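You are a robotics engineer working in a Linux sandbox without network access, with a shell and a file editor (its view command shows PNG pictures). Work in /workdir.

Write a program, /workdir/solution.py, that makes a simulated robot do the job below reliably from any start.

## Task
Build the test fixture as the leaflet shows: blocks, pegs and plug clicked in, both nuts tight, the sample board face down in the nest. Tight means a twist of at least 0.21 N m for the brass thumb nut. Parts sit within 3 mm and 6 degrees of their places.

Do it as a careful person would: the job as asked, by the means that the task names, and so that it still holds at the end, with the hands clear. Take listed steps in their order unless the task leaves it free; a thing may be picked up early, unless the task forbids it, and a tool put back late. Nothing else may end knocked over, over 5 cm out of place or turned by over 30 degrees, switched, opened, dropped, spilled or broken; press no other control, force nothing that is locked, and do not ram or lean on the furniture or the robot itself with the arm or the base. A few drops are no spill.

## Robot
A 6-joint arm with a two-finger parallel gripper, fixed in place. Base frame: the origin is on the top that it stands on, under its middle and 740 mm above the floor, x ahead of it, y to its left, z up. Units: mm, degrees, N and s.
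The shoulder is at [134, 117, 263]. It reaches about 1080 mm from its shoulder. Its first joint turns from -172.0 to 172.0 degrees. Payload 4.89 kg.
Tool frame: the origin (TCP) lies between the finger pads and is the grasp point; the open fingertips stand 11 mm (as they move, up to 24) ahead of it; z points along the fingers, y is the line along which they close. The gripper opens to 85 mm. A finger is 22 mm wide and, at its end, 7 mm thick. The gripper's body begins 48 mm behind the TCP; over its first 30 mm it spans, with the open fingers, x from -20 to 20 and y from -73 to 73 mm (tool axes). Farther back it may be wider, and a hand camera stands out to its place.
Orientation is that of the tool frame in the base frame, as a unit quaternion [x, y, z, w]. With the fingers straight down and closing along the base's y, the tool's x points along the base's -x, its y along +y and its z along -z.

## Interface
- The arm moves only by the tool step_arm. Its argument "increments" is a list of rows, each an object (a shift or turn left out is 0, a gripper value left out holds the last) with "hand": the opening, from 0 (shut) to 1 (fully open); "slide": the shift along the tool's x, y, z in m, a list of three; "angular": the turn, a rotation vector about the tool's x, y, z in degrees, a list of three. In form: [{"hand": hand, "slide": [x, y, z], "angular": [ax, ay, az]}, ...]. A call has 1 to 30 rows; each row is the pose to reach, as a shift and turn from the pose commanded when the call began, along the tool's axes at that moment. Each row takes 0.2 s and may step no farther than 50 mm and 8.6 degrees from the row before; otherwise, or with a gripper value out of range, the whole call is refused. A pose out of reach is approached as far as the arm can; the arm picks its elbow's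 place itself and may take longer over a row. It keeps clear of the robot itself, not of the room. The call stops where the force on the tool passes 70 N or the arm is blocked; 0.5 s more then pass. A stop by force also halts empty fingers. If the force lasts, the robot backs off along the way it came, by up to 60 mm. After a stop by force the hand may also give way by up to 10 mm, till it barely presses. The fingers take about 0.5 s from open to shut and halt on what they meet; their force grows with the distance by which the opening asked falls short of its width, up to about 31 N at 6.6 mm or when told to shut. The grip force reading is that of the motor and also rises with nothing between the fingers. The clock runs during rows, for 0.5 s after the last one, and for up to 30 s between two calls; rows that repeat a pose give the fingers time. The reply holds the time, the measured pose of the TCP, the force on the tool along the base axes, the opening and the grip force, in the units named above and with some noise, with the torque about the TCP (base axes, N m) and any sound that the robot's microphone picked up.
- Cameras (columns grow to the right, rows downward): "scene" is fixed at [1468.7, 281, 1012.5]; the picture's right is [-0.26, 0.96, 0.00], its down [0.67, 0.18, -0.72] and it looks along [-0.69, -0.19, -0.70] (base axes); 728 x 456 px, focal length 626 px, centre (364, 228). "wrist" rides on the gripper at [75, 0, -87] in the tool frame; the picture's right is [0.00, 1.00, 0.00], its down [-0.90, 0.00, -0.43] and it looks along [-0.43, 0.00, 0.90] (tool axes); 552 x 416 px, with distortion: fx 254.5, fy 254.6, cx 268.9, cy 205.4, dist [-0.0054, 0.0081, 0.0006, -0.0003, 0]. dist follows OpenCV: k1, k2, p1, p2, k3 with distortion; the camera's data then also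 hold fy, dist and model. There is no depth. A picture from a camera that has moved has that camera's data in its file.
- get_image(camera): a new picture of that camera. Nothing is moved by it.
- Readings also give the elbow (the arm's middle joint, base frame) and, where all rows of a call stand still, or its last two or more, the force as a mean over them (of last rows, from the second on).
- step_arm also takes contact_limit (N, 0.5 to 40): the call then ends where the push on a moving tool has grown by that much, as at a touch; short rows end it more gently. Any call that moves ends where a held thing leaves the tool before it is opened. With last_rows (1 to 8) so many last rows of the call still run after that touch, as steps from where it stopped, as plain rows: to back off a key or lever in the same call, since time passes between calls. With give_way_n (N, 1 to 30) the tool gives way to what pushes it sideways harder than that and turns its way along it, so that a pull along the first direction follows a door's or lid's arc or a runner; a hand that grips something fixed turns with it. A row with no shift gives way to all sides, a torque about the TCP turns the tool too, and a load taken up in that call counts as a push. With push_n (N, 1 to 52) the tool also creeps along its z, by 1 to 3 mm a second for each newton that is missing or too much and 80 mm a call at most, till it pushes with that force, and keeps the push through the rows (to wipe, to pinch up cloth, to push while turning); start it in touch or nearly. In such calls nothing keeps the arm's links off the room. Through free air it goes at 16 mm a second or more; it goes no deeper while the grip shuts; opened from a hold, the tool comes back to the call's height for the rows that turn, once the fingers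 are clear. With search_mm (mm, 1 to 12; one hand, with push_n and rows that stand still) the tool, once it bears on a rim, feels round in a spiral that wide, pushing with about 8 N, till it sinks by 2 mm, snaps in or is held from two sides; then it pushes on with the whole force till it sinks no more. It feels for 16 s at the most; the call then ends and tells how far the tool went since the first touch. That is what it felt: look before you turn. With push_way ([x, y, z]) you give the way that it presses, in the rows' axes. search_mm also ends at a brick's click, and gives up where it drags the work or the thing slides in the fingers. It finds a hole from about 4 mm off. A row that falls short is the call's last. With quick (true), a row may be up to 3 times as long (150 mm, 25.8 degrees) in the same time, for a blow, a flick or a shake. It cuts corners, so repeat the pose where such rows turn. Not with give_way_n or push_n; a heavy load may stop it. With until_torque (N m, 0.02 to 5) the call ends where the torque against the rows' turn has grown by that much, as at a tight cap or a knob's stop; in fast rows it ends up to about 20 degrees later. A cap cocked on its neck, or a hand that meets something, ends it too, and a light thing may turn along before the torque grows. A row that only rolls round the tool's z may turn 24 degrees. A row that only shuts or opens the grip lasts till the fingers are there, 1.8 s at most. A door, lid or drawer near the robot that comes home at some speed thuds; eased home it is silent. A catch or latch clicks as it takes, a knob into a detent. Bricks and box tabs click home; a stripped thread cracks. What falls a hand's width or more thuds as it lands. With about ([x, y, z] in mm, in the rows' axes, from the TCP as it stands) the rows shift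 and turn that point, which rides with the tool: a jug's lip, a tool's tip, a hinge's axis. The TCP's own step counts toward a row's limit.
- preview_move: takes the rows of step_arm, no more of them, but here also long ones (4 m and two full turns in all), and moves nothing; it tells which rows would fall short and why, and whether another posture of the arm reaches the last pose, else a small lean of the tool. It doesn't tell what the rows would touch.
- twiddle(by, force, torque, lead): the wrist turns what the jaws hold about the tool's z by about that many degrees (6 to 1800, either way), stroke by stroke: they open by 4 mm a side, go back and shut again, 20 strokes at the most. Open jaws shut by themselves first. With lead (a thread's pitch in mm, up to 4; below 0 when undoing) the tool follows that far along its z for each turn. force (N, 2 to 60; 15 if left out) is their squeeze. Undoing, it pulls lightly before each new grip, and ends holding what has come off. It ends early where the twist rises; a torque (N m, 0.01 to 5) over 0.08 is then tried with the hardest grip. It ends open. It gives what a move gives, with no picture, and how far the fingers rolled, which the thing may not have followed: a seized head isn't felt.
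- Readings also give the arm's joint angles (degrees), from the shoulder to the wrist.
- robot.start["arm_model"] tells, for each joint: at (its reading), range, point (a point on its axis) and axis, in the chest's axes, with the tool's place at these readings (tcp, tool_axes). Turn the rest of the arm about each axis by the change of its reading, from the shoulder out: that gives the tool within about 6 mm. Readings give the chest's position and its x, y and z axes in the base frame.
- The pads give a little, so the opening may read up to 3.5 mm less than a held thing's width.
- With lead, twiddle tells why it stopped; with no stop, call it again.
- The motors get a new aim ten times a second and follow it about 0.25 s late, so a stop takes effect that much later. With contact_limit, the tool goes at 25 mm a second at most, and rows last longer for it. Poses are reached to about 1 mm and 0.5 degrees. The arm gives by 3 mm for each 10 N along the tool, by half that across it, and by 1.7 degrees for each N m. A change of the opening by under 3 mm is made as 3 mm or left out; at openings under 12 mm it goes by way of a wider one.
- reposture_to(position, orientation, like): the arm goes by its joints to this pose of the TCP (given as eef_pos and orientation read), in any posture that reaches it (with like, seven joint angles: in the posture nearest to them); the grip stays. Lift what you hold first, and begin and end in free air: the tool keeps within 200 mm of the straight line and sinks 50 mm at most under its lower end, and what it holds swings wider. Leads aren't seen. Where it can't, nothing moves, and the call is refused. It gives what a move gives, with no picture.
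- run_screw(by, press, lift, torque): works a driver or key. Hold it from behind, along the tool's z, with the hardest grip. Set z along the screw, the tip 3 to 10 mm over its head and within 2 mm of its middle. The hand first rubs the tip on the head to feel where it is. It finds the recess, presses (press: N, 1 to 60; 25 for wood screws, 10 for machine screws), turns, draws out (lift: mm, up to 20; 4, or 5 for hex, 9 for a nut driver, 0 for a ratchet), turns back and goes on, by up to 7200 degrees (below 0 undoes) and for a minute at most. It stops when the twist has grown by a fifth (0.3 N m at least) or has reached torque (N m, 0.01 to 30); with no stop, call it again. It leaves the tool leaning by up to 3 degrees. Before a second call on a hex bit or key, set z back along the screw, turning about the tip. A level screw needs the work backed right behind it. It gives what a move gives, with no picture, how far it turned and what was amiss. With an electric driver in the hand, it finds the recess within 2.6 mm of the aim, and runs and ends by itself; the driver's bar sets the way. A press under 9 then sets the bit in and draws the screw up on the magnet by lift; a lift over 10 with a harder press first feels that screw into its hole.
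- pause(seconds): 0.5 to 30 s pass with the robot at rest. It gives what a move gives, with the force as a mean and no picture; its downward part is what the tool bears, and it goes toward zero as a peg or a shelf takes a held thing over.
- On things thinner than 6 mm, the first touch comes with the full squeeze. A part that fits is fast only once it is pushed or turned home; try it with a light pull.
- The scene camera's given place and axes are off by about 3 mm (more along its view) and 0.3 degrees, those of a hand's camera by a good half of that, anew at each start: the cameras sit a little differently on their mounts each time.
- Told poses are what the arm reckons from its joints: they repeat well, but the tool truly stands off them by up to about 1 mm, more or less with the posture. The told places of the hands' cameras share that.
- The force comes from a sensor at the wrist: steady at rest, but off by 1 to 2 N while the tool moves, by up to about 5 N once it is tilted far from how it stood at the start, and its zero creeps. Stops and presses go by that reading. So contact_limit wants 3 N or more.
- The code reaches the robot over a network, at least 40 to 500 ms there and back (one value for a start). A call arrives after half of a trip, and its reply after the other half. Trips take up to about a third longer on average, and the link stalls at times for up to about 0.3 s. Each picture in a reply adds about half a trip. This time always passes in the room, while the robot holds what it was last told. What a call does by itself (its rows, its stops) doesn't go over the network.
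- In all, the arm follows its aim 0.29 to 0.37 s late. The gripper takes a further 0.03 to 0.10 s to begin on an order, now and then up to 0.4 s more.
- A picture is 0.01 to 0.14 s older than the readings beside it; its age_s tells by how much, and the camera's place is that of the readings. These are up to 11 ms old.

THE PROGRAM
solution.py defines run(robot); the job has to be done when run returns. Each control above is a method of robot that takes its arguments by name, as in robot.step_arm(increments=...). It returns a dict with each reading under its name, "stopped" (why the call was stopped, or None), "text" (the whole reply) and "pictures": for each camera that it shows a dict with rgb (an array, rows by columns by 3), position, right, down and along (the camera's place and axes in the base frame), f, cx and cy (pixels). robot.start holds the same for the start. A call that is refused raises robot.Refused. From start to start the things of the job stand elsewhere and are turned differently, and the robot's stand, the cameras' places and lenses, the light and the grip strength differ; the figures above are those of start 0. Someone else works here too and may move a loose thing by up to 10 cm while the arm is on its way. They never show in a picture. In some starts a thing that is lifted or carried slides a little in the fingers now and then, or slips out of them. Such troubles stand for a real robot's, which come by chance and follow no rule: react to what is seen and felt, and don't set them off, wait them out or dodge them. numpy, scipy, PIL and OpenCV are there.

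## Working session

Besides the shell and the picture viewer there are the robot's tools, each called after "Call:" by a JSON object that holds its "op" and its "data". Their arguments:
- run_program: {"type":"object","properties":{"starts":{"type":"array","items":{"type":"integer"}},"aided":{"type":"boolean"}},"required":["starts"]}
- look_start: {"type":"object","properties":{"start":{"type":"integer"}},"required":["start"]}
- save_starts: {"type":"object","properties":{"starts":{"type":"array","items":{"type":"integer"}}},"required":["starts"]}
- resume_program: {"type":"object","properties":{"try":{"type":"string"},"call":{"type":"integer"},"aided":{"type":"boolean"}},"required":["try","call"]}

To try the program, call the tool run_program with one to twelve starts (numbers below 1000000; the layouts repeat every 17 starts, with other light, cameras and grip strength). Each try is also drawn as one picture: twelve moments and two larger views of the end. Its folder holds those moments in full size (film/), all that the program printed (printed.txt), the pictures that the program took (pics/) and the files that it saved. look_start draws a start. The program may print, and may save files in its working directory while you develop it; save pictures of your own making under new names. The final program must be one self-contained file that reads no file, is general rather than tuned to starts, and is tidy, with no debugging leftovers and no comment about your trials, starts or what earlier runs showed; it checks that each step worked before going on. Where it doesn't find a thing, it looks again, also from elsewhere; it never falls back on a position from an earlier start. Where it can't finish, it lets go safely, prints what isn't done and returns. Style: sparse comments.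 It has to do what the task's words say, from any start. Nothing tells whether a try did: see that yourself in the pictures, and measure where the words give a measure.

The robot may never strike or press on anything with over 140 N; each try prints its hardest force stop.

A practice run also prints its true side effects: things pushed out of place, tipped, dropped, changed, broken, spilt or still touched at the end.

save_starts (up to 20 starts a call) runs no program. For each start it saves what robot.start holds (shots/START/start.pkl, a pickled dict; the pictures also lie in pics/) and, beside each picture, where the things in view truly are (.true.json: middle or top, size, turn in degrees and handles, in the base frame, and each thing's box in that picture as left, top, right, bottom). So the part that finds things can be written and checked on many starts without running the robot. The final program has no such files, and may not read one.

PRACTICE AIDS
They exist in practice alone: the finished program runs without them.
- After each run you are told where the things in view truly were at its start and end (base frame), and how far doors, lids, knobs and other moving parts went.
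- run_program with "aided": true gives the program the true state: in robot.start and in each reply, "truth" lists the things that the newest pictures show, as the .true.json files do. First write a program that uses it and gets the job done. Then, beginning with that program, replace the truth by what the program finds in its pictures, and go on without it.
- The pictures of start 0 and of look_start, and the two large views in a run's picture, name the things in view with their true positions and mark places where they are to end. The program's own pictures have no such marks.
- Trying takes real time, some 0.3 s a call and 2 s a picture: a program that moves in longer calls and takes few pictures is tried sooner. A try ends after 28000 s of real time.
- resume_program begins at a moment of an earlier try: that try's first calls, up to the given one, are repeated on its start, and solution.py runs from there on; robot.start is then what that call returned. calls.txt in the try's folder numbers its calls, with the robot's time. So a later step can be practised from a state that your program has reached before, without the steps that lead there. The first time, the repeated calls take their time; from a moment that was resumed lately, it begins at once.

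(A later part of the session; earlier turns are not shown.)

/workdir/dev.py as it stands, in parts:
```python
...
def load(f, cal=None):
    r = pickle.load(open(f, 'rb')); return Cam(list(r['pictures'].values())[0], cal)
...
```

```bash
cd /workdir && cat src/c_eye.py src/d_find.py
```

```text
# ---------------------------------------------------------------- seeing

# hue from, hue to, saturation from, saturation to, least brightness (the table has 1)
COLOURS = {
    'base': (84, 128, 0.1, 1, 0.3), 'pink': (305, 358, 0.08, 0.6, 0.4), 'face': (42, 84, 0.06, 0.6, 0.55),
    'red': (352, 380, 0.33, 1, 0.3), 'yellow': (36, 64, 0.33, 1, 0.5), 'blue': (200, 245, 0.2, 1, 0.2),
    'orange': (16, 38, 0.25, 1, 0.5), 'plug': (250, 295, 0.15, 1, 0.2), 'spring': (116, 175, 0.1, 1, 0.15),
    'nut': (30, 66, 0.1, 1, 0.4), 'peg': (0, 360, 0, 0.11, 0.5),
}


def tint_of(images):
    """The colour in which a camera shows the grey table."""
    pixels = np.vstack([image.reshape(-1, 3)[::7] for image in images]).astype(np.float32)
    pixels = pixels[(pixels.min(axis=1) > 75) & (pixels.max(axis=1) < 245)]
    chroma = pixels / pixels.mean(axis=1, keepdims=True)
    cast = np.median(chroma, axis=0)
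    for _ in range(3):
        grey = norm(chroma - cast, axis=1) < 0.08
        cast = np.median(chroma[grey], axis=0)
    return cast * np.median(pixels[grey])


class View:
    """One picture with its camera."""

    def __init__(self, picture, tool=None, opening=0.0):
        self.rgb, self.tool = picture['rgb'], tool
        u, _, vt = np.linalg.svd(np.array([picture['right'], picture['down'], picture['along']]).T)
        self.told = shift(*picture['position'])
        self.told[:3, :3] = u @ vt
        self.focal = np.array([picture['f'], picture.get('fy', picture['f'])])
        self.centre = np.array([picture['cx'], picture['cy']])
        self.dist = picture.get('dist', [0] * 5)
        self.smooth = cv2.GaussianBlur(self.rgb.astype(np.float32), (0, 0), 0.6)
        self.correct(np.zeros(6))
        self.balance(tint_of([self.rgb]) if tool is None else np.full(3, 160.0))
        self.free = np.zeros(self.rgb.shape[:2], np.uint8)
        self.free[4:-4, 4:-4] = 1
        if tool is not None:
            for box in finger_boxes(opening) + [((-20, -40, -75), (20, 40, -48))]:
                corners = np.array(list(product(*zip(*box))))
                self.hide(apply(tool, np.maximum(corners, (-99, -99, -80))))

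    def correct(self, six):
        self.pose = self.told @ nudge(six)

    def balance(self, tint):
        self.hsv = cv2.cvtColor((self.smooth / tint).astype(np.float32), cv2.COLOR_RGB2HSV)
        self.fields = {}

    def hide(self, points):
        hull = cv2.convexHull(np.round(self.project(points)).astype(np.int32))
        cv2.fillConvexPoly(self.free, hull, 0)
        cv2.polylines(self.free, [hull], True, 0, 5)

    def project(self, points):
        local = (np.asarray(points, float) - self.pose[:3, 3]) @ self.pose[:3, :3]
        x, y = np.moveaxis(local[..., :2] / np.maximum(local[..., 2:], 1.0), -1, 0)
        k1, k2, p1, p2, k3 = self.dist
        r2 = np.minimum(x * x + y * y, 4)
        gain = 1 + r2 * (k1 + r2 * (k2 + r2 * k3))
        return np.stack([x * gain + 2 * p1 * x * y + p2 * (r2 + 2 * x * x),
                         y * gain + p1 * (r2 + 2 * y * y) + 2 * p2 * x * y], axis=-1) * self.focal + self.centre

    @staticmethod
    def pick(image, pixels, mode=cv2.INTER_LINEAR):
        pixels = np.clip(np.atleast_3d(pixels.T).T if pixels.ndim == 2 else pixels, -9, 9999).astype(np.float32)
        return cv2.remap(image, pixels, None, mode)

    def shows(self, pixels):
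        u, v = np.moveaxis(np.clip(np.round(pixels), 0, np.array(self.free.shape[::-1]) - 1).astype(int), -1, 0)
        return self.free[v, u] > 0

    def field(self, colour):
        if colour not in self.fields:
            hue, saturation, value = np.moveaxis(self.hsv, -1, 0)
            if colour == 'dark':
                mask = np.clip((0.88 - value) / 0.16, 0, 1) * ((saturation < 0.25) | (value < 0.4))
            else:
                h0, h1, s0, s1, v0 = COLOURS[colour]
                mask = ((hue - h0) % 360 <= h1 - h0) & (saturation >= s0) & (saturation <= s1) & (value >= v0)
            self.fields[colour] = mask.astype(np.float32)
        return self.fields[colour]

    def share(self, colour, points):
        """The share of those points in sight that have the colour, and the share that are in sight."""
        pixels = self.project(points)
        seen = self.shows(pixels)
        if not seen.any():
            return 0.0, 0.0
        return self.pick(self.field(colour), pixels[seen][None]).mean(), seen.mean()

    def edges(self, model, reach):
        """For outline points (place, tangent, wall): the nearest edges, their normals and which are usable."""
        place, tangent, wall = model[:, :3], model[:, 3:6], model[:, 6:9]
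        pixels = self.project(place)
        along = self.project(place + 0.5 * tangent) - pixels
        along /= norm(along, axis=1, keepdims=True) + 1e-9
        across = along[:, ::-1] * (-1, 1)
        offsets = np.arange(-reach - 1, reach + 1.01, 0.25)
        line = pixels[:, None] + offsets[:, None] * across[:, None]
        profile = sum(self.pick(self.smooth, line + k * along[:, None], cv2.INTER_CUBIC) for k in (-1, 0, 1)) / 3
        slope, offsets = norm(profile[:, 6:] - profile[:, :-6], axis=2), offsets[3:-3]
        inner = slope[:, 1:-1]
        peaks = inner * (inner >= slope[:, :-2]) * (inner > slope[:, 2:])
        k = 1 + np.argmax(peaks * np.exp(-0.5 * (offsets[1:-1] / reach) ** 2), axis=1)
        rows = np.arange(len(k))
        a, b, c = slope[rows, k - 1], slope[rows, k], slope[rows, k + 1]
        found = offsets[k] + 0.25 * np.clip(0.5 * (a - c) / np.minimum(a - 2 * b + c, -1e-6), -1, 1)
        facing = (np.cross(wall, tangent) * (self.pose[:3, 3] - place)).sum(axis=1) > 0
        width = np.abs(((self.project(place + wall) - pixels) * across).sum(axis=1))
        usable = self.shows(pixels) & ~(facing & (width > 0.6) & (width < 3.5))
        return pixels + found[:, None] * across, across, usable, usable & (peaks.max(axis=1) > 8)


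def outline(corners, z, wall, spacing=4.0):
    """Points on a level polygon, anticlockwise round solids and clockwise round holes."""
    rows = []
    for a, b in zip(np.array(corners, float), np.roll(corners, -1, axis=0)):
        length = norm(b - a)
        for t in np.linspace(1.5, length - 1.5, max(3, int(length / spacing))) / length:
            rows.append([*(a + t * (b - a)), z, *((b - a) / length), 0, 0, 0, -wall])
    return np.array(rows)


def oblong(lx, ly, z, wall, x=0.0, y=0.0, hole=False, spacing=4.0):
    corners = np.array([(-1, -1), (1, -1), (1, 1), (-1, 1)]) * (lx / 2, ly / 2) + (x, y)
    return outline(corners[::-1] if hole else corners, z, wall, spacing)


def ring(diameter, z, wall, x=0.0, y=0.0, hole=False, count=20):
    angle = np.arange(count) * 2 * np.pi / count
    c, s, way, one = np.cos(angle), np.sin(angle), -1 if hole else 1, np.ones(count)
    return np.c_[x + c * diameter / 2, y + s * diameter / 2, z * one, -s * way, c * way, 0 * one,
                 0 * one, 0 * one, -wall * one]


def posed(pose, model):
    return np.c_[apply(pose, model[:, :3]), model[:, 3:6] @ pose[:3, :3].T, model[:, 6:9] @ pose[:3, :3].T]


def fit(views, build, count, reaches=(6, 3, 2, 2), stiffness=0.03):
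    """Fits the parameters of build(x), an outline, to the views; also gives the share of it that matches."""
    x = np.zeros(count)
    for reach in reaches:
        model = build(x)
        found = [view.edges(model, reach) for view in views]

        def misses(x):
            place = build(x)[:, :3]
            return np.concatenate([((view.project(place[good]) - pixels[good]) * across[good]).sum(axis=1)
                                   for view, (pixels, across, _, good) in zip(views, found)])

        x = least_squares(lambda x: np.r_[misses(x), stiffness * x], x, loss='cauchy', f_scale=0.2 * reach,
                          max_nfev=25).x
    usable = sum(entry[2].sum() for entry in found)
    return x, (np.abs(misses(x)) < 0.7).sum() / max(usable, 12)


def fit_flat(views, model, pose, **options):
    """Refines a pose by sliding and turning it on a level."""
    def moved(x):
        return flat(*(pose[:2, 3] + x[:2]), x[2]) @ shift(*-pose[:2, 3]) @ pose

    x, quality = fit(views, lambda x: posed(moved(x), model), 3, **options)
    return moved(x), quality


def top_view(views, colour, frame, size, z, cell):
    """A map of the colour on a level: 1 where it is, -1 where it is not, 0 where no view shows the place."""
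    x, y = np.meshgrid(*(np.arange(-(half // cell), half // cell + 1) * cell for half in np.array(size) / 2))
    points = apply(frame, np.stack([x, y, 0 * x], axis=-1))
    points[..., 2] = z
    result, steepest = np.zeros(x.shape, np.float32), np.zeros(x.shape)
    for view in views:
        pixels, ray = view.project(points), view.pose[:3, 3] - points
        steep = ray[..., 2] / norm(ray, axis=-1) ** 2 * view.shows(pixels)
        result = np.where(steep > steepest, 2 * view.pick(view.field(colour), pixels) - 1, result)
        steepest = np.maximum(steepest, steep)
    return result


def match(views, pattern, frame, size, yaws, cell=2.0, allowed=None):
    """The best place of a pattern in an area round the frame, and its score from -1 to 1.

    A pattern lists (colour, height, weight, lx, ly, x, y): oblongs that should or should not have a colour.
    """
    half = int(max(np.hypot(abs(x) + lx / 2, abs(y) + ly / 2) for *_, lx, ly, x, y in pattern) / cell) + 2
    gx, gy = np.meshgrid(*[np.arange(-half, half + 1) * cell] * 2)
    stamps = {}
    for colour, z, weight, lx, ly, x, y in pattern:
        stamp = stamps.setdefault((colour, z), np.zeros(gx.shape, np.float32))
        stamp[(np.abs(gx - x) <= lx / 2) & (np.abs(gy - y) <= ly / 2)] = weight
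    total = sum(np.abs(stamp).sum() for stamp in stamps.values())
    padded = np.array(size) + 2 * half * cell
    maps = {key: top_view(views, key[0], frame, padded, key[1], cell) for key in stamps}
    best, place = -2.0, None
    for yaw in yaws:
        spin = cv2.getRotationMatrix2D((half, half), -float(yaw), 1)
        score = sum(cv2.matchTemplate(maps[key], cv2.warpAffine(stamp, spin, stamp.shape), cv2.TM_CCORR)
                    for key, stamp in stamps.items()) / total
        x, y = np.meshgrid(*((np.arange(n) - n // 2) * cell for n in score.shape[::-1]))
        if allowed is not None:
            score[~allowed(apply(frame, np.stack([x, y, 0 * x], axis=-1)))] = -1
        k = np.unravel_index(np.argmax(score), score.shape)
        if score[k] > best:
            best, place = score[k], frame @ flat(x[k], y[k], yaw)
    return flat(*place[:2, 3], yaw_of(place)), best


# ---------------------------------------------------------------- finding the things

def patch(colour, z, lx, ly, border=12):
    return [(colour, z, -1, lx + 2 * border, ly + 2 * border, 0, 0), (colour, z, 1, lx, ly, 0, 0)]


def board_pattern(face_up, z):
    side = 1 if face_up else -1
    colour = 'face' if face_up else 'dark'
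    pattern = [(colour, z, -1, 104, 76, 0, 0), (colour, z, 1.5, 51, 56, -16.3, 0), (colour, z, 1.5, 33, 39, 25.6, 8.5 * side)]
    if face_up:
        pattern += [('face', z, 0, 27, 38, 26.5, 8.5), ('dark', z + 4, 2, 25, 36, 26.5, 8.5),
                    ('dark', z + 4, -2, 14, 24, 26.5, 8.5), ('dark', z + 4, 2, 12, 16, 3.7, -20.3)]
    return pattern


PATTERNS = {
    'base': patch('base', BASE_TOP, 250, 155),
    'spring tray': patch('pink', TRAY_TOP, 220, 100),
    'block tray': patch('pink', TRAY_TOP, 200, 70),
    'rest': patch('pink', TRAY_TOP, 100, 36, 8),
    'plate': patch('dark', PLATE_THICK, 190, 130) + [('dark', PLATE_THICK, 0, 130, 66, 0, 0),
                                                     ('orange', 26, 12, 12, 28, 50, -7)],
}
OUTLINES = {
    'base': np.vstack([oblong(250, 155, BASE_TOP, 12, spacing=12)]
                      + [oblong(lx, ly, BASE_TOP, 0, x, y, True, 3) for x, y, lx, ly in SLOTS.values()]),
    'spring tray': oblong(220, 100, TRAY_TOP, TRAY_TOP),
    'block tray': oblong(200, 70, TRAY_TOP, TRAY_TOP),
    'rest': oblong(100, 36, TRAY_TOP, TRAY_TOP),
    'plate': np.vstack([oblong(190, 130, PLATE_THICK, PLATE_THICK, spacing=6),
                        oblong(45.7, 56.6, PLATE_THICK, PLATE_THICK, -11.45, 0, True)]
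                       + [oblong(8.6, 8.6, PLATE_THICK, 0, x, y, True) for x, y in SOCKETS]
                       + [ring(9.3, PLATE_THICK, 0, x, y, True, 10) for x in (-80, 80) for y in (-50, 50)]),
}
BOARD_CORNERS = [(-42, -28), (9.3, -28), (9.3, -11), (42, -11), (42, 28), (-42, 28)]


def find_base(views, frame, size):
    """The base's pose; its slots tell which end is which."""
    pose, score = match(views, PATTERNS['base'], frame, size, range(0, 180, 3), 3.0)
    slots = [(x, y + dy, BASE_TOP) for x, y, _, _ in SLOTS.values() for dy in (-8, -4, 0, 4, 8)]

    def shade(candidate):
        total = 0
        for view in views:
            pixels = view.project(apply(candidate, slots))
            total += np.where(view.shows(pixels), view.pick(view.hsv[..., 2], pixels[None])[0], 1).sum()
        return total

    fitted = [fit_flat(views, OUTLINES['base'], pose @ turn('z', a))[0] for a in (0, 180)]
    return min(fitted, key=shade), score


def calibrate(views, base):
    """The base's pose and the hand camera's error on its mount, from views of the base all round."""
    def build(x):
        for view in views:
            view.correct(x[3:])
        return posed(base @ flat(*x[:3]), OUTLINES['base'])

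    x, quality = fit(views, build, 9, reaches=(7, 4, 2, 2), stiffness=0.3)
    return base @ flat(*x[:3]), x[3:], quality


def find_leaflet(views, base):
    """Looks behind the base for an outline that is brighter inside than outside."""
    rim = oblong(424, 304, 0, 0, 0, 152, spacing=36)
    outward = np.cross(rim[:, 3:6], (0, 0, 1))
    best = np.array([0.0, 220.0, 0.0])
    for span, counts, reach in (((200, 150, 40), (19, 25, 17), 9), ((24, 14, 6), (9, 9, 9), 4)):
        tries = best + np.array(list(product(*(np.linspace(-s, s, n) for s, n in zip(span, counts)))))
        poses = np.array([base @ flat(*at) for at in tries]) @ turn('x', LEAFLET_LEAN)
        score = 0
        for view in views:
            inner, outer = (view.project((rim[:, :3] + side * reach * outward) @ poses[:, :3, :3].transpose(0, 2, 1)
                                         + poses[:, None, :3, 3]) for side in (-1, 1))
            bright = view.hsv[..., 2] * (1 - view.hsv[..., 1])
            step = np.clip(view.pick(bright, inner) - np.maximum(view.pick(bright, outer), 0.95), -0.1, 0.15)
            score = score + (step * view.shows(inner) * view.shows(outer)).sum(axis=1)
        best = tries[np.argmax(score)]
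    return poses[np.argmax(score)], score.max()
```

```bash
cd /workdir && cat src/ex12.py devlib.py t6.py sheet.py
```

```text
import pickle
def run(robot):
    room = Room(); arm = Arm(robot, room)
    arm.line(raised(arm.aim, max(1, 340 - arm.aim[2, 3])), step=30)
    def snap(name, cam='wrist'):
        r = robot.get_image(camera=cam); r['tool'] = arm.pose; r['opening'] = arm.opening
        pickle.dump(r, open(name + '.pkl', 'wb')); cv2.imwrite(name + '.png', r['pictures'][cam]['rgb'][..., ::-1])
        return r['pictures'][cam]
    v = View(snap('scene', 'scene'))
    base, sc = match([v], [('base', 34, -1, 280, 185, 0, 0), ('base', 34, 1, 250, 155, 0, 0)], np.eye(4), (1800, 1800), range(0, 180, 5), 5.0)
    if apply(inv(base), [0, 0, 0])[1] < 0: base = base @ turn('z', 180)
    print(base[:2, 3], yaw_of(base), sc)
    def station(p, height, headings, tilts=(0, 10, 20, 30, 45)):
        best = None
        for h, t in product(headings, tilts):
            R = turn('z', h) @ DOWN @ turn('y', t)
            eye = R @ LENS @ turn('y', 14)
            goal = shift(*(p - eye[:3, 2] * height - eye[:3, 3])) @ R
            if room.clearance([goal], 0) > 10:
                cost = abs(t) * 10 + arm.effort(goal)
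                if best is None or cost < best[0]: best = cost, goal
        return best[1]
    y = yaw_of(base)
    for i, X in enumerate((0, -270, 290)):
        arm.travel(station(apply(base, [X, 20, 0]), 440, (y + 90, y - 90)), 0); snap(f'high{i}')
    arm.travel(station(apply(base, [0, 0, 0]), 440, (y, y + 180)), 0); snap('high3')
    for i, h in enumerate((0, 90, 180, -90)):
        try:
            g = station(apply(base, [0, 0, 34]), 230, (y + h,), (-10,))
        except TypeError: continue
        if h == -90: continue
        arm.travel(g); snap(f'cal{i}')
import pickle, glob, sys, time, os
for f in ('a_geometry','b_arm','c_eye','d_find'):
    if os.path.exists(f'/workdir/src/{f}.py'): exec(open(f'/workdir/src/{f}.py').read())
np.set_printoptions(suppress=True, precision=2, linewidth=170)
def loadv(f):
    r = pickle.load(open(f,'rb')); cam = list(r['pictures'])[0]
    v = View(r['pictures'][cam], r['tool'] if cam=='wrist' else None, r['opening']); v.truth = r.get('truth', []); v.r = r
    return v
def save(name, ims, cols=1):
    h = max(i.shape[0] for i in ims); w = max(i.shape[1] for i in ims)
    S = np.zeros(((len(ims) + cols - 1) // cols * h, cols * w, 3), np.uint8)
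    for k, im in enumerate(ims): S[k // cols * h:k // cols * h + im.shape[0], k % cols * w:k % cols * w + im.shape[1]] = im
    cv2.imwrite(name, S[..., ::-1])
def draw(v, models, sc=1, mask=True):
    im = v.rgb.copy()
    if mask: im[v.free == 0, 2] = 120
    im = cv2.resize(im, None, fx=sc, fy=sc, interpolation=cv2.INTER_CUBIC)
    for m in models:
        for u in (v.project(m[:, :3]) + .5) * sc - .5:
            if abs(u).max() < 9000: cv2.circle(im, tuple(np.round(u).astype(int)), 1 if sc > 1 else 0, (255, 0, 0), -1)
    return im
from devlib import *
ims=[]
for s in (0,1,2,3,4,5,8,9,12,13,14,15):
    t0=time.time()
    H=[loadv(f'runs/016_start{s}/high{i}.pkl') for i in range(4)]; C=[loadv(f) for f in sorted(glob.glob(f'runs/016_start{s}/cal*.pkl'))]
    sc=loadv(f'runs/016_start{s}/scene.pkl')
    tint=tint_of([v.rgb for v in H])
    for v in H+C: v.balance(tint)
    b0,s0=match([sc],PATTERNS['base'],np.eye(4),(1800,1800),range(0,180,5),5.)
    base,s1=find_base(H[:1],b0,(80,80))
    b2,cal,q=calibrate(H[:3]+C,base)
    b3,cal3,q3=calibrate(C,base); b2,cal,q=calibrate(H[:3]+C,base)
    leaf,ls=find_leaflet([sc,H[0],H[2]],b2)
    T={t['name']:t for v in H+C+[sc] for t in v.truth}
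    print(s,'%.2f %.2f'%(s0,s1),b2[:2,3],'%.2f'%yaw_of(b2),cal,'%.2f'%q,'| cal only',(b3-b2)[:2,3],cal3-cal)
    o='   leaf %.1f'%ls+str(apply(leaf,[0,152,0])[:2]-T['leaflet']['centre'][:2] if 'leaflet' in T else '')+' %.0f'%(yaw_of(leaf)-T['leaflet']['yaw'] if 'leaflet' in T else 99)
    ms=[posed(leaf,oblong(424,304,0,0,0,152)),posed(b2,OUTLINES['base'])]
    for n,tn,per in (('spring tray','spring holder',180),('block tray','probe block holder',180),('plate','nest plate',360)):
        p,c=match(H[:3],PATTERNS[n],b2,(1100,600),range(0,per,4),3.)
        p,q=fit_flat(H[:3],OUTLINES[n],p); ms.append(posed(p,OUTLINES[n]))
        o+=' | %s %.2f %.2f'%(n,c,q)+(' %s %.1f'%(p[:2,3]-T[tn]['centre'][:2],wrap(yaw_of(p)-T[tn]['yaw'],per)) if tn in T else '')
    p,c=match(H[1:3],board_pattern(True,18),b2,(1100,600),range(0,360,8),2.5)
    m=outline(BOARD_CORNERS,18,4); p,q=fit_flat(H[1:2],m,p); ms.append(posed(p,m)); tn='sample board'
    o+=' | board %.2f %.2f %s %.1f'%(c,q,p[:2,3]-T[tn]['centre'][:2],wrap(yaw_of(p)-90-T[tn]['yaw']))
    print(o,'%.1fs'%(time.time()-t0)); ims.append(draw(H[0],ms)[:330])
save('v/a.png',ims,3)
import sys, cv2, numpy as np
# sheet.py out cols scale rot files...
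out, cols, sc, rot = sys.argv[1], int(sys.argv[2]), float(sys.argv[3]), int(sys.argv[4])
ims = []
for f in sys.argv[5:]:
    crop = None
    if ':' in f:
        f, c = f.split(':'); crop = list(map(int, c.split(',')))
    im = cv2.imread(f)
    if crop: im = im[crop[1]:crop[3], crop[0]:crop[2]]
    if rot: im = im[::-1, ::-1]
    im = cv2.resize(im, None, fx=sc, fy=sc, interpolation=cv2.INTER_CUBIC if sc >= 1 else cv2.INTER_AREA)
    cv2.putText(im, f.split('/')[-1][:-4], (4, 14), 0, 0.45, (0, 0, 255), 1)
    ims.append(im)
h = max(i.shape[0] for i in ims); w = max(i.shape[1] for i in ims)
rows = (len(ims) + cols - 1) // cols
S = np.zeros((rows * h, cols * w, 3), np.uint8)
for k, im in enumerate(ims):
    S[k // cols * h:k // cols * h + im.shape[0], k % cols * w:k % cols * w + im.shape[1]] = im
cv2.imwrite(out, S)
```

View /workdir/start0/pics/000_scene.png

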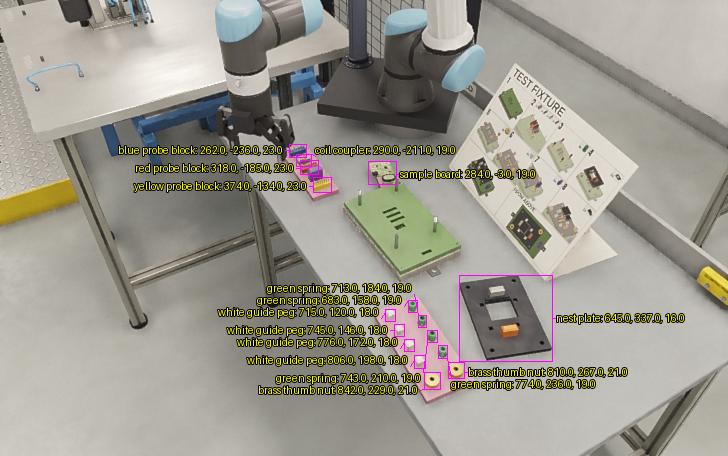

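```bash
cd /workdir && cat src/ex11.py src/ex9.py && cat src/lib0.py && ls shots shots/0 runs; nproc
```

```text
def T(R, p):
    M = np.eye(4); M[:3, :3] = R; M[:3, 3] = p; return M
def tool_for(B, X, tilt, camup, depth, facedown=False):
    # B board pose (mid-plane origin). tilt>0: wrist toward +X of the board
    b = np.array([np.sin(np.radians(tilt)), 0, np.cos(np.radians(tilt))])
    z = -b; y = np.array([0, camup, 0.]); x = np.cross(y, z)
    return B @ T(np.stack([x, y, z], 1), np.array([X, 0, 0]) + b * (ext(56) - depth))
def goT(A, M, **k): return A.go(M[:3, 3], M[:3, :3], **k)
def sh(M, d): M = M.copy(); M[:3, 3] += d; return M
def run(robot):
    A = Arm(robot)
    truth(A, 'board')
    B = T(rot('z', 28.4), [283.3, -3.1, 16])
    G = tool_for(B, -27, 35, 1, 7)
    print(ik(G[:3, 3], G[:3, :3], 0), G[:3, 0])
    goT(A, sh(G, [30, 20, 120]), hand=68 / 85)
    goT(A, sh(G, -40 * G[:3, 2]), hold=1)
    A.snap('f0')
    print(short(goT(A, G, step=10, hold=1, contact_limit=8)))
    print(short(grip(A, 0))); A.snap('f1')
    up(A, 90)
    truth(A, 'board')
    B = T(rot('z', 135), P(BASE, -17.5, -77.5 + 12, 36))
    G = tool_for(B, -27, 35, 1, 7)
    goT(A, sh(G, [0, 0, 75])); goT(A, sh(G, [0, 0, 6]), hold=1, step=20)
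    print(short(goT(A, sh(G, [0, 0, -3]), step=1, contact_limit=4)))
    print(short(grip(A, 68))); A.snap('f2')
    goT(A, sh(G, -60 * G[:3, 2]), hold=1, step=20); A.snap('f3')
    truth(A, 'board')
    G = tool_for(B, -28, -76, -1, 11)
    print(ik(G[:3, 3], G[:3, :3], 0), G[:3, 0])
    M = sh(G, -50 * G[:3, 2])
    A.go(P(BASE, -17.5, -150, 130), down_rot(-45))
    goT(A, sh(M, [0, 0, 60])); goT(A, M, hold=1, step=20); A.snap('f4'); A.snap('s4', 'scene')
    print(short(goT(A, G, step=10, hold=1, contact_limit=8)))
    print(short(grip(A, 0))); A.snap('f5')
    H = np.linalg.inv(T(A.R, A.p)) @ B
    up(A, 80)
    a = 32
    hd = 120
    u = rot('z', hd)[:, 0]
    E = P(BASE, -17.5, -77.5 - 16, 34 + 5 + 2) + 66 * u
    def board(a): return T(rot('z', hd), E) @ T(rot('y', a) @ rot('x', 180), [0, 0, 0]) @ T(np.eye(3), [-38, 0, 0])
    G2 = board(a) @ np.linalg.inv(H)
    print(ik(G2[:3, 3], G2[:3, :3], 0), G2[:3, 2], G2 @ [88, 0, -75, 1])
    goT(A, sh(G2, [0, 0, 45]), hold=1); A.snap('f6'); A.snap('s6', 'scene')
    truth(A, 'board')
    goT(A, sh(G2, [0, 0, 4]), step=15); A.snap('f7'); A.snap('s7', 'scene')
    truth(A, 'board')
    g = np.linalg.inv(G2) @ board(a) @ [-28, 0, 0, 1]
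    for s in np.arange(1, 9) / 8:
        Gp = (board(a + s * (-2 - a)) @ [-28, 0, 0, 1])[:3]
        R = rot(rot('z', hd)[:, 1], 20 * s) @ G2[:3, :3]
        M = T(R, Gp - R @ g[:3])
        r = goT(A, M, step=2, turn=1.5)
        print(short(r), (M @ [88, 0, -75, 1])[2].round())
        truth(A, 'board')
    A.snap('f8'); A.snap('s8', 'scene')
    print(short(grip(A, 70))); A.snap('f9')
    truth(A, 'board')
    up(A, 70)
    A.go(P(BASE, -17.5, -100, 160), down_rot(120))
    for i, h in enumerate((120, 45, -45)):
        A.look(f'back{i}', P(BASE, -17.5, -55, 36), 170, h, -20)
def run(robot):
    A = Arm(robot)
    up(A, 40)
    for k, (X, Y, h, off) in enumerate(((-30, 36, 135, 2.5), (-30, -36, 135, -2.5), (30, 19, 45, -1), (30, -36, 45, -1))):
        print('== peg', k)
        y0 = TB[2] + 90
        o0 = rot('z', y0) @ [off, 0, 0]; o1 = rot('z', h) @ [off, 0, 0]
        pick(A, P(TB, -85 + 40 * k, -25, 16) + o0, y0, 14, 10)
        if k == 0: A.snap('peg')
        A.go(P(BASE, X - 17.5, Y, 150), down_rot(h))
        settle(A, P(BASE, X - 17.5, Y, 66 + 8 + 2 + 2 + ext(14)) + o1, down_rot(h), log=True)
        if k == 0: A.snap('peg_h')
        print(short(A.take(robot.step_arm(increments=[{}] * 3, push_n=30, search_mm=3))))
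        if k == 0: A.snap('peg_i')
        print(short(grip(A, 20))); up(A, 60)
    truth(A, 'peg')
    print('== plug')
    pick(A, P(TA, 38, 0, 24), TA[2], 34)
    A.snap('plug')
    A.go(P(BASE, -150, -50, 190), down_rot(45))
    A.go(P(BASE, 106.5, 0, 190), down_rot(45))
    settle(A, P(BASE, 106.5, 0, 34 + 10 + 10 + ext(34)), down_rot(45), log=True)
    print(short(A.take(robot.step_arm(increments=[{}] * 3, push_n=30, search_mm=3))))
    print(short(grip(A, 44))); up(A, 80)
    truth(A, 'plug')
    for i, h in enumerate((45, 135, -45)):
        A.look(f'done{i}', P(BASE, -17.5, 0, 66), 170, h, -20)
    c = P(BASE, -97.5, -50, 0)
    A.go([c[0], c[1], 150], down_rot(90), hand=40 / 85)
    settle(A, [c[0], c[1], 70 + ext(27.5)], down_rot(90), log=True)
    print(short(grip(A, 0)))
    for i in range(14):
        r = A.take(robot.step_arm(increments=[dict(angular=[0, 0, 1.0])]))
        print(short(r)[:200])
        if abs(r['torque'][2]) > 0.4: break
    print(short(A.take(robot.pause(seconds=2))))
    print(short(grip(A, 40))); up(A, 80)
import numpy as np, cv2, pickle
from scipy.spatial.transform import Rotation as Rot

def rot(axis, deg):
    if isinstance(axis, str):
        return Rot.from_euler(axis, deg, degrees=True).as_matrix()
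    a = np.array(axis, float)
    return Rot.from_rotvec(a / np.linalg.norm(a) * deg, degrees=True).as_matrix()

def down_rot(yaw):
    c, s = np.cos(np.radians(yaw)), np.sin(np.radians(yaw))
    return np.array([[-c, -s, 0], [-s, c, 0], [0, 0, -1.0]])

def brief(r):
    return '; '.join(l for l in r['text'].split('\n') if not l.startswith(('chest', 'elbow', 'joints allow')))

class Arm:
    def __init__(self, robot):
        self.robot = robot
        self.take(robot.start)
    def take(self, r):
        self.last = r
        if 'eef_pos' in r:
            self.p = np.array(r['eef_pos'], float)
            self.R = Rot.from_quat(r['orientation']).as_matrix()
        return r
    def row(self, p, R):
        return dict(slide=list(self.R.T @ (np.array(p, float) - self.p) / 1000), angular=list(Rot.from_matrix(self.R.T @ R).as_rotvec(degrees=True)))
    def preview(self, p, R):
        return self.robot.preview_move(increments=[self.row(p, R)])
    def go(self, p, R=None, hand=None, step=45.0, turn=8.0, hold=0, **kw):
        R = self.R if R is None else R
        p = np.array(p, float)
        while True:
            d = self.R.T @ (p - self.p)
            w = Rot.from_matrix(self.R.T @ R).as_rotvec(degrees=True)
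            n = max(1, int(np.ceil(max(np.linalg.norm(d) / step, np.linalg.norm(w) / turn))))
            m = min(n, 30 - hold)
            rows = [dict(slide=list(d * k / n / 1000), angular=list(w * k / n)) for k in list(range(1, m + 1)) + [m] * hold]
            if hand is not None:
                for r in rows: r['hand'] = hand
            r = self.take(self.robot.step_arm(increments=rows, **kw))
            if r['stopped'] or (m == n and np.linalg.norm(p - self.p) > 5):
                print('stopped', r['stopped'], brief(r))
                return r
            if m == n:
                return r
    def snap(self, name, cam='wrist'):
        r = self.robot.get_image(camera=cam)
        r['tcp'] = self.p; r['R'] = self.R
        pickle.dump(r, open(f'{name}.pkl', 'wb'))
        cv2.imwrite(f'{name}.png', r['pictures'][cam]['rgb'][..., ::-1])
        return r
    def look(self, name, target, dist, y, tilt=0):
        R = down_rot(y) @ rot('y', tilt)
        along = R @ np.array([-0.43, 0, 0.903])
        cam = np.array(target) - along * dist
        p = cam - R @ np.array([75, 0, -87.])
        self.go(p, R, hold=2)
        self.snap(name)

def ik(p, R, flip):
    z = R[:, 2]
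    w2 = np.array(p, float) - 242 * z - [60, 0, 263]
    r = np.hypot(w2[0], w2[1])
    if r < 140: return None
    j1 = np.degrees(np.arctan2(w2[1], w2[0]) - np.arcsin(134 / r))
    Rl = rot('z', -j1) @ R
    w2 = rot('z', -j1) @ w2
    z = Rl[:, 2]
    s = -1 if flip else 1
    j6 = s * np.degrees(np.arccos(np.clip(z[1], -1, 1)))
    psi = np.degrees(np.arctan2(-s * z[0], -s * z[2]))
    M = (rot('y', psi) @ rot('x', 90 - j6) @ np.diag([-1, 1, -1.])).T @ Rl
    j7 = np.degrees(np.arctan2(M[1, 0], M[0, 0]))
    w1 = w2 - 100 * rot('y', psi)[:, 0]
    d = np.hypot(w1[0], w1[2])
    c = (d * d - 425 ** 2 - 392 ** 2) / (2 * 425 * 392)
    if abs(c) > 1: return None
    j4 = np.arccos(c)
    j2 = np.degrees(np.arctan2(w1[0], w1[2]) - np.arctan2(392 * np.sin(j4), 425 + 392 * c))
    j4 = np.degrees(j4)
    j5 = (j2 + j4 - psi + 76) % 360 - 76
    return np.array([j1, j2, 0, j4, j5, j6, j7])

def P(pose, X, Y, z):
    return np.array([pose[0], pose[1], z]) + rot('z', pose[2]) @ [X, Y, 0]
BASE = (464.39, 82.89, 45); TA = (317.9, -184.19, 42.57); TB = (762.85, 194.15, 40.5); NEST = (644.54, 337.05, 25.24)
def ext(w): return 10.7 + np.sqrt(57.15**2 - (w / 2 - 5.5)**2) - 43.5
def short(r):
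    return ' '.join(str(r.get(k)) for k in ('time', 'eef_pos', 'orientation', 'wrist_force', 'torque', 'opening', 'grip_force')) + ' | ' + '; '.join(l for l in r['text'].split('\n') if not l.startswith(('chest', 'elbow', 'joint', 'eef', 'orient', 'wrist_f', 'torque', 'opening', 'grip_f', 'time', 'mean f')))
def settle(A, p, R, tol=0.25, log=False):
    A.go(p, R, hold=1, step=25)
    errs = []
    for i in range(5):
        e = np.array(p) - A.p; errs.append(round(float(np.hypot(*e[:2])), 2))
        if np.hypot(*e[:2]) < tol: break
        A.go(p, R, hold=1)
    if log: print('settle', errs, Rot.from_matrix(A.R.T @ R).as_rotvec(degrees=True).round(2))
def grip(A, w):
    return A.take(A.robot.step_arm(increments=[dict(hand=w / 85)]))
def up(A, d, step=20):
    n = int(np.ceil(abs(d) / step))
    return A.take(A.robot.step_arm(increments=[dict(slide=list(A.R.T @ [0, 0, d * k / n / 1000])) for k in range(1, n + 1)]))
def pick(A, p, yaw, w, extra=12):
    R = down_rot(yaw)
    A.go([p[0], p[1], 140], R, hand=(w + extra) / 85)
    settle(A, [p[0], p[1], p[2] + ext(w)], R, 0.4, True)
    print('grip', short(grip(A, 0)))
    up(A, 14, 3); up(A, 90, 30)
def truth(A, name, n=9):
    for t in [t for t in A.robot.get_image(camera='scene')['truth'] if name in t['name']][:n]:
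        if name in t['name']: print('   ', t['name'], t['centre'], t['yaw'], t['tilt'], t['foot_top_z'])

def settle(A, p, R, tol=0.7, log=False):
    A.go(p, R, hold=1, step=25)
    errs = []
    for i in range(3):
        e = np.array(p) - A.p; errs.append(round(float(np.hypot(*e[:2])), 2))
        if np.abs(e[:2]).max() < 0.6: break
        A.go(p, R, hold=1)
    if log: print('settle', errs, Rot.from_matrix(A.R.T @ R).as_rotvec(degrees=True).round(2))

def align(a, b):
    v = np.cross(a, b); s = np.linalg.norm(v)
    return np.eye(3) if s < 1e-9 else rot(v, np.degrees(np.arctan2(s, a @ b)))

def path(p0, R0, p1, R1, step=45., turn=8.):
    q0, q1 = ik(p0, R0, 0), ik(p1, R1, 0)
    tilt = Rot.from_matrix(align(R0[:, 2], R1[:, 2])).as_rotvec()
    n = 1
    while True:
        out = []
        for t in np.arange(1, n + 1) / n:
            p = p0 + t * (p1 - p0)
            R = Rot.from_rotvec(tilt * t).as_matrix() @ R0
            R = R @ rot('z', q0[6] + t * (q1[6] - q0[6]) - ik(p, R, 0)[6])
            out.append((p, R))
        prev = [(p0, R0)] + out
        if all(np.linalg.norm(a[0] - b[0]) <= step and np.degrees(Rot.from_matrix(a[1].T @ b[1]).magnitude()) <= turn for a, b in zip(prev, out)):
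            return out
        n += 1 + n // 4

def go(self, p, R=None, hand=None, step=45.0, turn=8.0, hold=0, **kw):
    R = self.R if R is None else R
    p = np.array(p, float)
    while True:
        way = path(self.p, self.R, p, R, step, turn)
        m = min(len(way), 20)
        rows = [self.row(*w) for w in way[:m] + [way[m - 1]] * hold]
        if hand is not None:
            for r in rows: r['hand'] = hand
        r = self.take(self.robot.step_arm(increments=rows, **kw))
        if r['stopped'] or 'out of reach' in r['text']:
            print('stopped', short(r))
            return r
        if m == len(way):
            return r
Arm.go = go
runs:
002_start4
003_start0
004_start0
005_start0
006_start0
007_start0
008_start0
009_start0
010_start0
011_start0
012_start0
013_start0
014_start0
015_start0
016_start0
016_start1
016_start12
016_start13
016_start14
016_start15
016_start2
016_start3
016_start4
016_start5
016_start8
016_start9

shots:
0
1
10
11
12
13
14
15
16
2
3
4
5
6
7
8
9

shots/0:
pics
start.pkl
2
```

```bash
cd /workdir && python -c "
import json,glob
for f in sorted(glob.glob('shots/0/pics/*scene*.true.json')):
    d=json.load(open(f))
    for t in (d if isinstance(d,list) else d.get('things',d)): print(t)
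" | cut -c1-260; python t6.py
```

```text
{'name': 'nest plate', 'centre': [645.0, 337.0, 16.0], 'size': [190.0, 130.0, 32.0], 'yaw': 25.0, 'tilt': 0, 'foot_top_z': [0.0, 32.0], 'box': [459, 275, 552, 361]}
{'name': 'green spring', 'centre': [683.0, 158.0, 19.0], 'size': [16.0, 16.0, 22.0], 'yaw': 41.0, 'tilt': 0, 'foot_top_z': [8.0, 30.0], 'box': [408, 300, 417, 312]}
{'name': 'green spring', 'centre': [713.0, 184.0, 19.0], 'size': [16.0, 16.0, 22.0], 'yaw': 41.0, 'tilt': 0, 'foot_top_z': [8.0, 30.0], 'box': [418, 315, 426, 327]}
{'name': 'green spring', 'centre': [743.0, 210.0, 19.0], 'size': [16.0, 16.0, 22.0], 'yaw': 41.0, 'tilt': 0, 'foot_top_z': [8.0, 30.0], 'box': [427, 330, 437, 342]}
{'name': 'green spring', 'centre': [774.0, 236.0, 19.0], 'size': [16.0, 16.0, 22.0], 'yaw': 41.0, 'tilt': 0, 'foot_top_z': [8.0, 30.0], 'box': [438, 345, 447, 358]}
{'name': 'sample board', 'centre': [284.0, -3.0, 19.0], 'size': [56.0, 84.0, 10.0], 'yaw': -61.0, 'tilt': 0, 'foot_top_z': [14.0, 25.0], 'box': [368, 161, 396, 184]}
{'name': 'red probe block', 'centre': [318.0, -185.0, 23.0], 'size': [12.0, 44.0, 34.0], 'yaw': 43.0, 'tilt': 0, 'foot_top_z': [6.0, 40.0], 'box': [300, 160, 318, 174]}
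{'name': 'yellow probe block', 'centre': [374.0, -134.0, 23.0], 'size': [12.0, 44.0, 34.0], 'yaw': 43.0, 'tilt': 0, 'foot_top_z': [6.0, 40.0], 'box': [313, 177, 331, 192]}
{'name': 'blue probe block', 'centre': [262.0, -236.0, 23.0], 'size': [12.0, 44.0, 34.0], 'yaw': 43.0, 'tilt': 0, 'foot_top_z': [6.0, 40.0], 'box': [289, 144, 306, 157]}
{'name': 'coil coupler', 'centre': [290.0, -211.0, 19.0], 'size': [20.0, 32.0, 25.0], 'yaw': 43.0, 'tilt': 0, 'foot_top_z': [6.0, 31.0], 'box': [296, 154, 311, 166]}
{'name': 'brass thumb nut', 'centre': [842.0, 229.0, 21.0], 'size': [28.0, 28.0, 15.0], 'yaw': 41.0, 'tilt': 0, 'foot_top_z': [13.0, 28.0], 'box': [424, 372, 440, 389]}
{'name': 'brass thumb nut', 'centre': [810.0, 267.0, 21.0], 'size': [28.0, 28.0, 15.0], 'yaw': 41.0, 'tilt': 0, 'foot_top_z': [13.0, 28.0], 'box': [448, 362, 464, 378]}
{'name': 'white guide peg', 'centre': [715.0, 120.0, 18.0], 'size': [14.0, 14.0, 24.0], 'yaw': 41.0, 'tilt': 0, 'foot_top_z': [6.0, 30.0], 'box': [385, 309, 395, 321]}
{'name': 'white guide peg', 'centre': [745.0, 146.0, 18.0], 'size': [14.0, 14.0, 24.0], 'yaw': 41.0, 'tilt': 0, 'foot_top_z': [6.0, 30.0], 'box': [394, 324, 404, 336]}
{'name': 'white guide peg', 'centre': [776.0, 172.0, 18.0], 'size': [14.0, 14.0, 24.0], 'yaw': 41.0, 'tilt': 0, 'foot_top_z': [6.0, 30.0], 'box': [404, 339, 414, 351]}
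{'name': 'white guide peg', 'centre': [806.0, 198.0, 18.0], 'size': [14.0, 14.0, 24.0], 'yaw': 41.0, 'tilt': 0, 'foot_top_z': [6.0, 30.0], 'box': [414, 355, 425, 368]}
0 0.89 0.94 [464.13  83.01] 44.95 [-0.08  0.99 -1.27  0.02  0.11  0.08] 0.94 | cal only [ 0.09 -0.01] [ 1.11  0.28 -0.23  0.06 -0.13 -0.52]
   leaf 5.4 99 | spring tray 0.52 0.91 | block tray 0.53 0.84 | plate 0.94 0.87 [-0.9  -0.57] 0.2 | board 0.80 0.72 [-0.5   0.78] 0.6 3.2s
1 0.85 0.95 [ 320.14 -461.69] 89.95 [-0.48  0.22  0.55  0.04  0.09  0.12] 0.95 | cal only [-0.03  0.11] [-0.12  0.29  0.46  0.09  0.1  -0.29]
   leaf 4.6 99 | spring tray 0.49 0.86 | block tray 0.53 0.60 | plate 0.90 0.87 [-0.5   0.12] -0.2 | board 0.80 0.75 [-0.17  1.13] 0.1 3.2s
2 0.90 0.93 [464.59  83.3 ] 44.87 [-0.53  2.08  2.14 -0.07 -0.22  0.26] 0.95 | cal only [0.12 0.08] [ 0.37 -0.25  0.57 -0.03 -0.09 -0.06]
   leaf 3.4 99 | spring tray 0.54 0.93 | block tray 0.54 0.63 | plate 0.87 0.89 [ 0.25 -0.3 ] -0.2 | board 0.80 0.76 [-0.49  0.74] 0.5 3.3s
3 0.87 0.94 [465.86  83.43] 45.04 [-0.15  1.59  1.6  -0.02  0.2  -0.02] 0.94 | cal only [0.06 0.04] [ 0.33  0.59  0.95  0.2  -0.12  0.09]
   leaf 4.4 99 | spring tray 0.54 0.93 | block tray 0.56 0.63 | plate 0.88 0.83 [0.79 0.12] 0.3 | board 0.77 0.74 [0.43 0.5 ] 0.9 3.5s
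4 0.84 0.97 [465.16  83.24] 44.99 [ 1.06  1.95 -2.85 -0.01  0.1  -0.03] 0.97 | cal only [0.03 0.03] [-0.27 -0.5  -0.03 -0.12  0.06 -0.02]
   leaf 5.5 99 | spring tray 0.44 0.92 | block tray 0.51 0.62 | plate 0.93 0.89 [ 0.3  -0.51] 0.2 | board 0.80 0.76 [0.06 0.49] 0.5 3.0s
5 0.90 0.96 [464.69  83.75] 45.04 [-0.42 -1.98 -2.74 -0.24  0.07 -0.11] 0.96 | cal only [-0.06  0.04] [ 0.3   0.41  0.54  0.13 -0.13  0.23]
   leaf 4.0 99 | spring tray 0.52 0.98 | block tray 0.59 0.69 | plate 0.95 0.88 [-0.72 -0.07] -0.5 | board 0.80 0.79 [0.02 0.12] 0.6 2.1s
8 0.88 0.94 [ 320.46 -462.15] 89.97 [-0.12  0.54 -1.54 -0.15  0.07  0.11] 0.97 | cal only [0.04 0.13] [ 0.04  0.31  0.59  0.1  -0.08  0.2 ]
   leaf 4.4 99 | spring tray 0.52 0.95 | block tray 0.60 0.74 | plate 0.88 0.94 [0.47 0.03] -0.2 | board 0.79 0.74 [0.44 0.54] -0.0 2.2s
9 0.82 0.94 [464.32  83.15] 44.95 [-1.   -0.77  1.39 -0.33  0.02  0.18] 0.96 | cal only [0.08 0.02] [ 0.2   0.43  0.43  0.13 -0.06  0.03]
   leaf 3.7 99 | spring tray 0.58 0.96 | block tray 0.60 0.87 | plate 0.92 0.91 [-1.36  0.2 ] -0.0 | board 0.78 0.76 [12.43 -9.44] -17.1 2.4s
12 0.84 0.94 [465.66  83.03] 45.01 [ 0.14  1.28 -0.05  0.16 -0.01  0.37] 0.91 | cal only [ 0.33 -0.05] [-0.19 -0.83  0.69 -0.15  0.27 -0.84]
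   leaf 4.5 99 | spring tray 0.55 0.87 | block tray 0.60 0.74 | plate 0.91 0.81 [0.77 0.55] -0.0 | board 0.78 0.78 [-0.52 -0.73] 1.0 2.3s
13 0.89 0.95 [464.86  83.38] 45.01 [-0.67  1.95 -0.62 -0.02  0.02 -0.1 ] 0.97 | cal only [0.07 0.07] [ 0.31 -0.1   0.61  0.   -0.15  0.24]
   leaf 3.7 99 | spring tray 0.53 0.95 | block tray 0.51 0.75 | plate 0.91 0.88 [-0.27  0.39] 0.0 | board 0.78 0.78 [ 0.36 -0.02] 0.2 2.1s
14 0.91 0.96 [465.15  83.31] 44.95 [ 0.01 -0.77 -1.54 -0.58  0.07 -0.15] 0.95 | cal only [0.16 0.07] [ 0.42  0.17  0.61  0.07 -0.13  0.01]
   leaf 2.8 99 | spring tray 0.56 0.98 | block tray 0.61 0.85 | plate 0.90 0.86 [0.34 0.16] 0.3 | board 0.79 0.74 [0.52 0.7 ] 0.1 2.2s
15 0.90 0.96 [464.65  82.52] 44.95 [ 0.6   0.73 -0.87 -0.16  0.17  0.25] 0.95 | cal only [ 0.07 -0.07] [-0.3   0.17  0.32  0.06  0.2  -0.5 ]
   leaf 5.0 99 | spring tray 0.50 0.93 | block tray 0.61 0.90 | plate 0.90 0.87 [-0.24 -0.74] -0.1 | board 0.83 0.69 [ 0.05 -0.85] -0.0 2.7s
```

```bash
cd /workdir && python sheet.py v/a.png 3 1 0 runs/016_start0/high0.png runs/016_start0/high1.png runs/016_start0/high2.png runs/016_start1/high0.png runs/016_start1/high1.png runs/016_start1/high2.png runs/016_start12/high0.png runs/016_start12/high1.png runs/016_start12/high2.png; python - <<'E'
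import json,glob,numpy as np
for s in range(17):
    T={}
    for f in glob.glob(f'shots/{s}/pics/*.true.json'):
        d=json.load(open(f))
        for t in (d if isinstance(d,list) else d.get('things',d)): T.setdefault(t['name'],t)
    B=(320,-462,90) if s in (1,8,11) else (465,83,45)
    c,sn=np.cos(np.radians(B[2])),np.sin(np.radians(B[2]))
    def loc(t):
        x,y=t['centre'][0]-B[0],t['centre'][1]-B[1]
        return '(%4.0f %4.0f %4.0f)'%(c*x+sn*y,-sn*x+c*y,(t['yaw']-B[2]+180)%360-180)
    print(s,' '.join(n[:6]+(loc(T[n]) if n in T else '(    -    -    -)') for n in ('nest plate','sample board','red probe block','brass thumb nut')), [n for n in T if n not in ('nest plate','sample board','red probe block','brass thumb nut','green spring','white guide peg','yellow probe block','blue probe block','coil coupler')])
E
```

```text
0 nest p( 307   52  -20) sample(-189   67 -106) red pr(-293  -86   -2) brass ( 370 -163   -4) []
1 nest p( 306   34   -3) sample(-271   58  -86) red pr(-298  -70   23) brass ( 301 -166    2) []
2 nest p( 348  126    8) sample(-317   50  -67) red pr(-315  -84   19) brass ( 416 -100   18) []
3 nest p( 346  126   20) sample(-279   -4  -68) red pr(-279 -135    1) brass ( 408 -122   16) []
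4 nest p( 359   71  -25) sample(-302   -2 -122) red pr(-302 -144  -11) brass ( 421 -173    1) []
5 nest p( 343   76   28) sample(-297   40  -85) red pr(-190 -150   -6) brass ( 326 -173   -2) []
6 nest p( 346   40    4) sample(-210   33 -102) red pr(-202 -111  -11) brass ( 444 -126    1) []
7 nest p( 259   61  -21) sample(-189   62  -99) red pr(-251 -117    1) brass ( 413 -141   -2) []
8 nest p( 256   61    9) sample(-186  163  -97) red pr(-317  -47    0) brass ( 324 -143    4) []
9 nest p( 325  103  -15) sample(-224   46  -66) red pr(-333 -100   21) brass ( 409 -112   -5) []
10 nest p( 285   59   -9) sample(-344   19 -103) red pr(-298 -117   18) brass ( 417 -174    1) []
11 nest p( 288   14    7) sample(-251   80  -80) red pr(-313  -47    9) brass ( 296 -161    2) []
12 nest p( 354   91    5) sample(-252   23 -106) red pr(-235 -133   19) brass ( 432 -158  -18) []
13 nest p( 321   25  -15) sample(-237  -36 -128) red pr(-311 -158   -5) brass ( 396 -154    2) []
14 nest p( 338  102   15) sample(-240   62  -84) red pr(-252  -62   -7) brass ( 358 -148  -20) []
15 nest p( 294   47   -1) sample(-238   83 -123) red pr(-303  -98   -3) brass ( 292 -168    0) []
16 nest p( 315   28   16) sample(-228   36  -84) red pr(-250 -144   -6) brass ( 332 -168    1) []
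```

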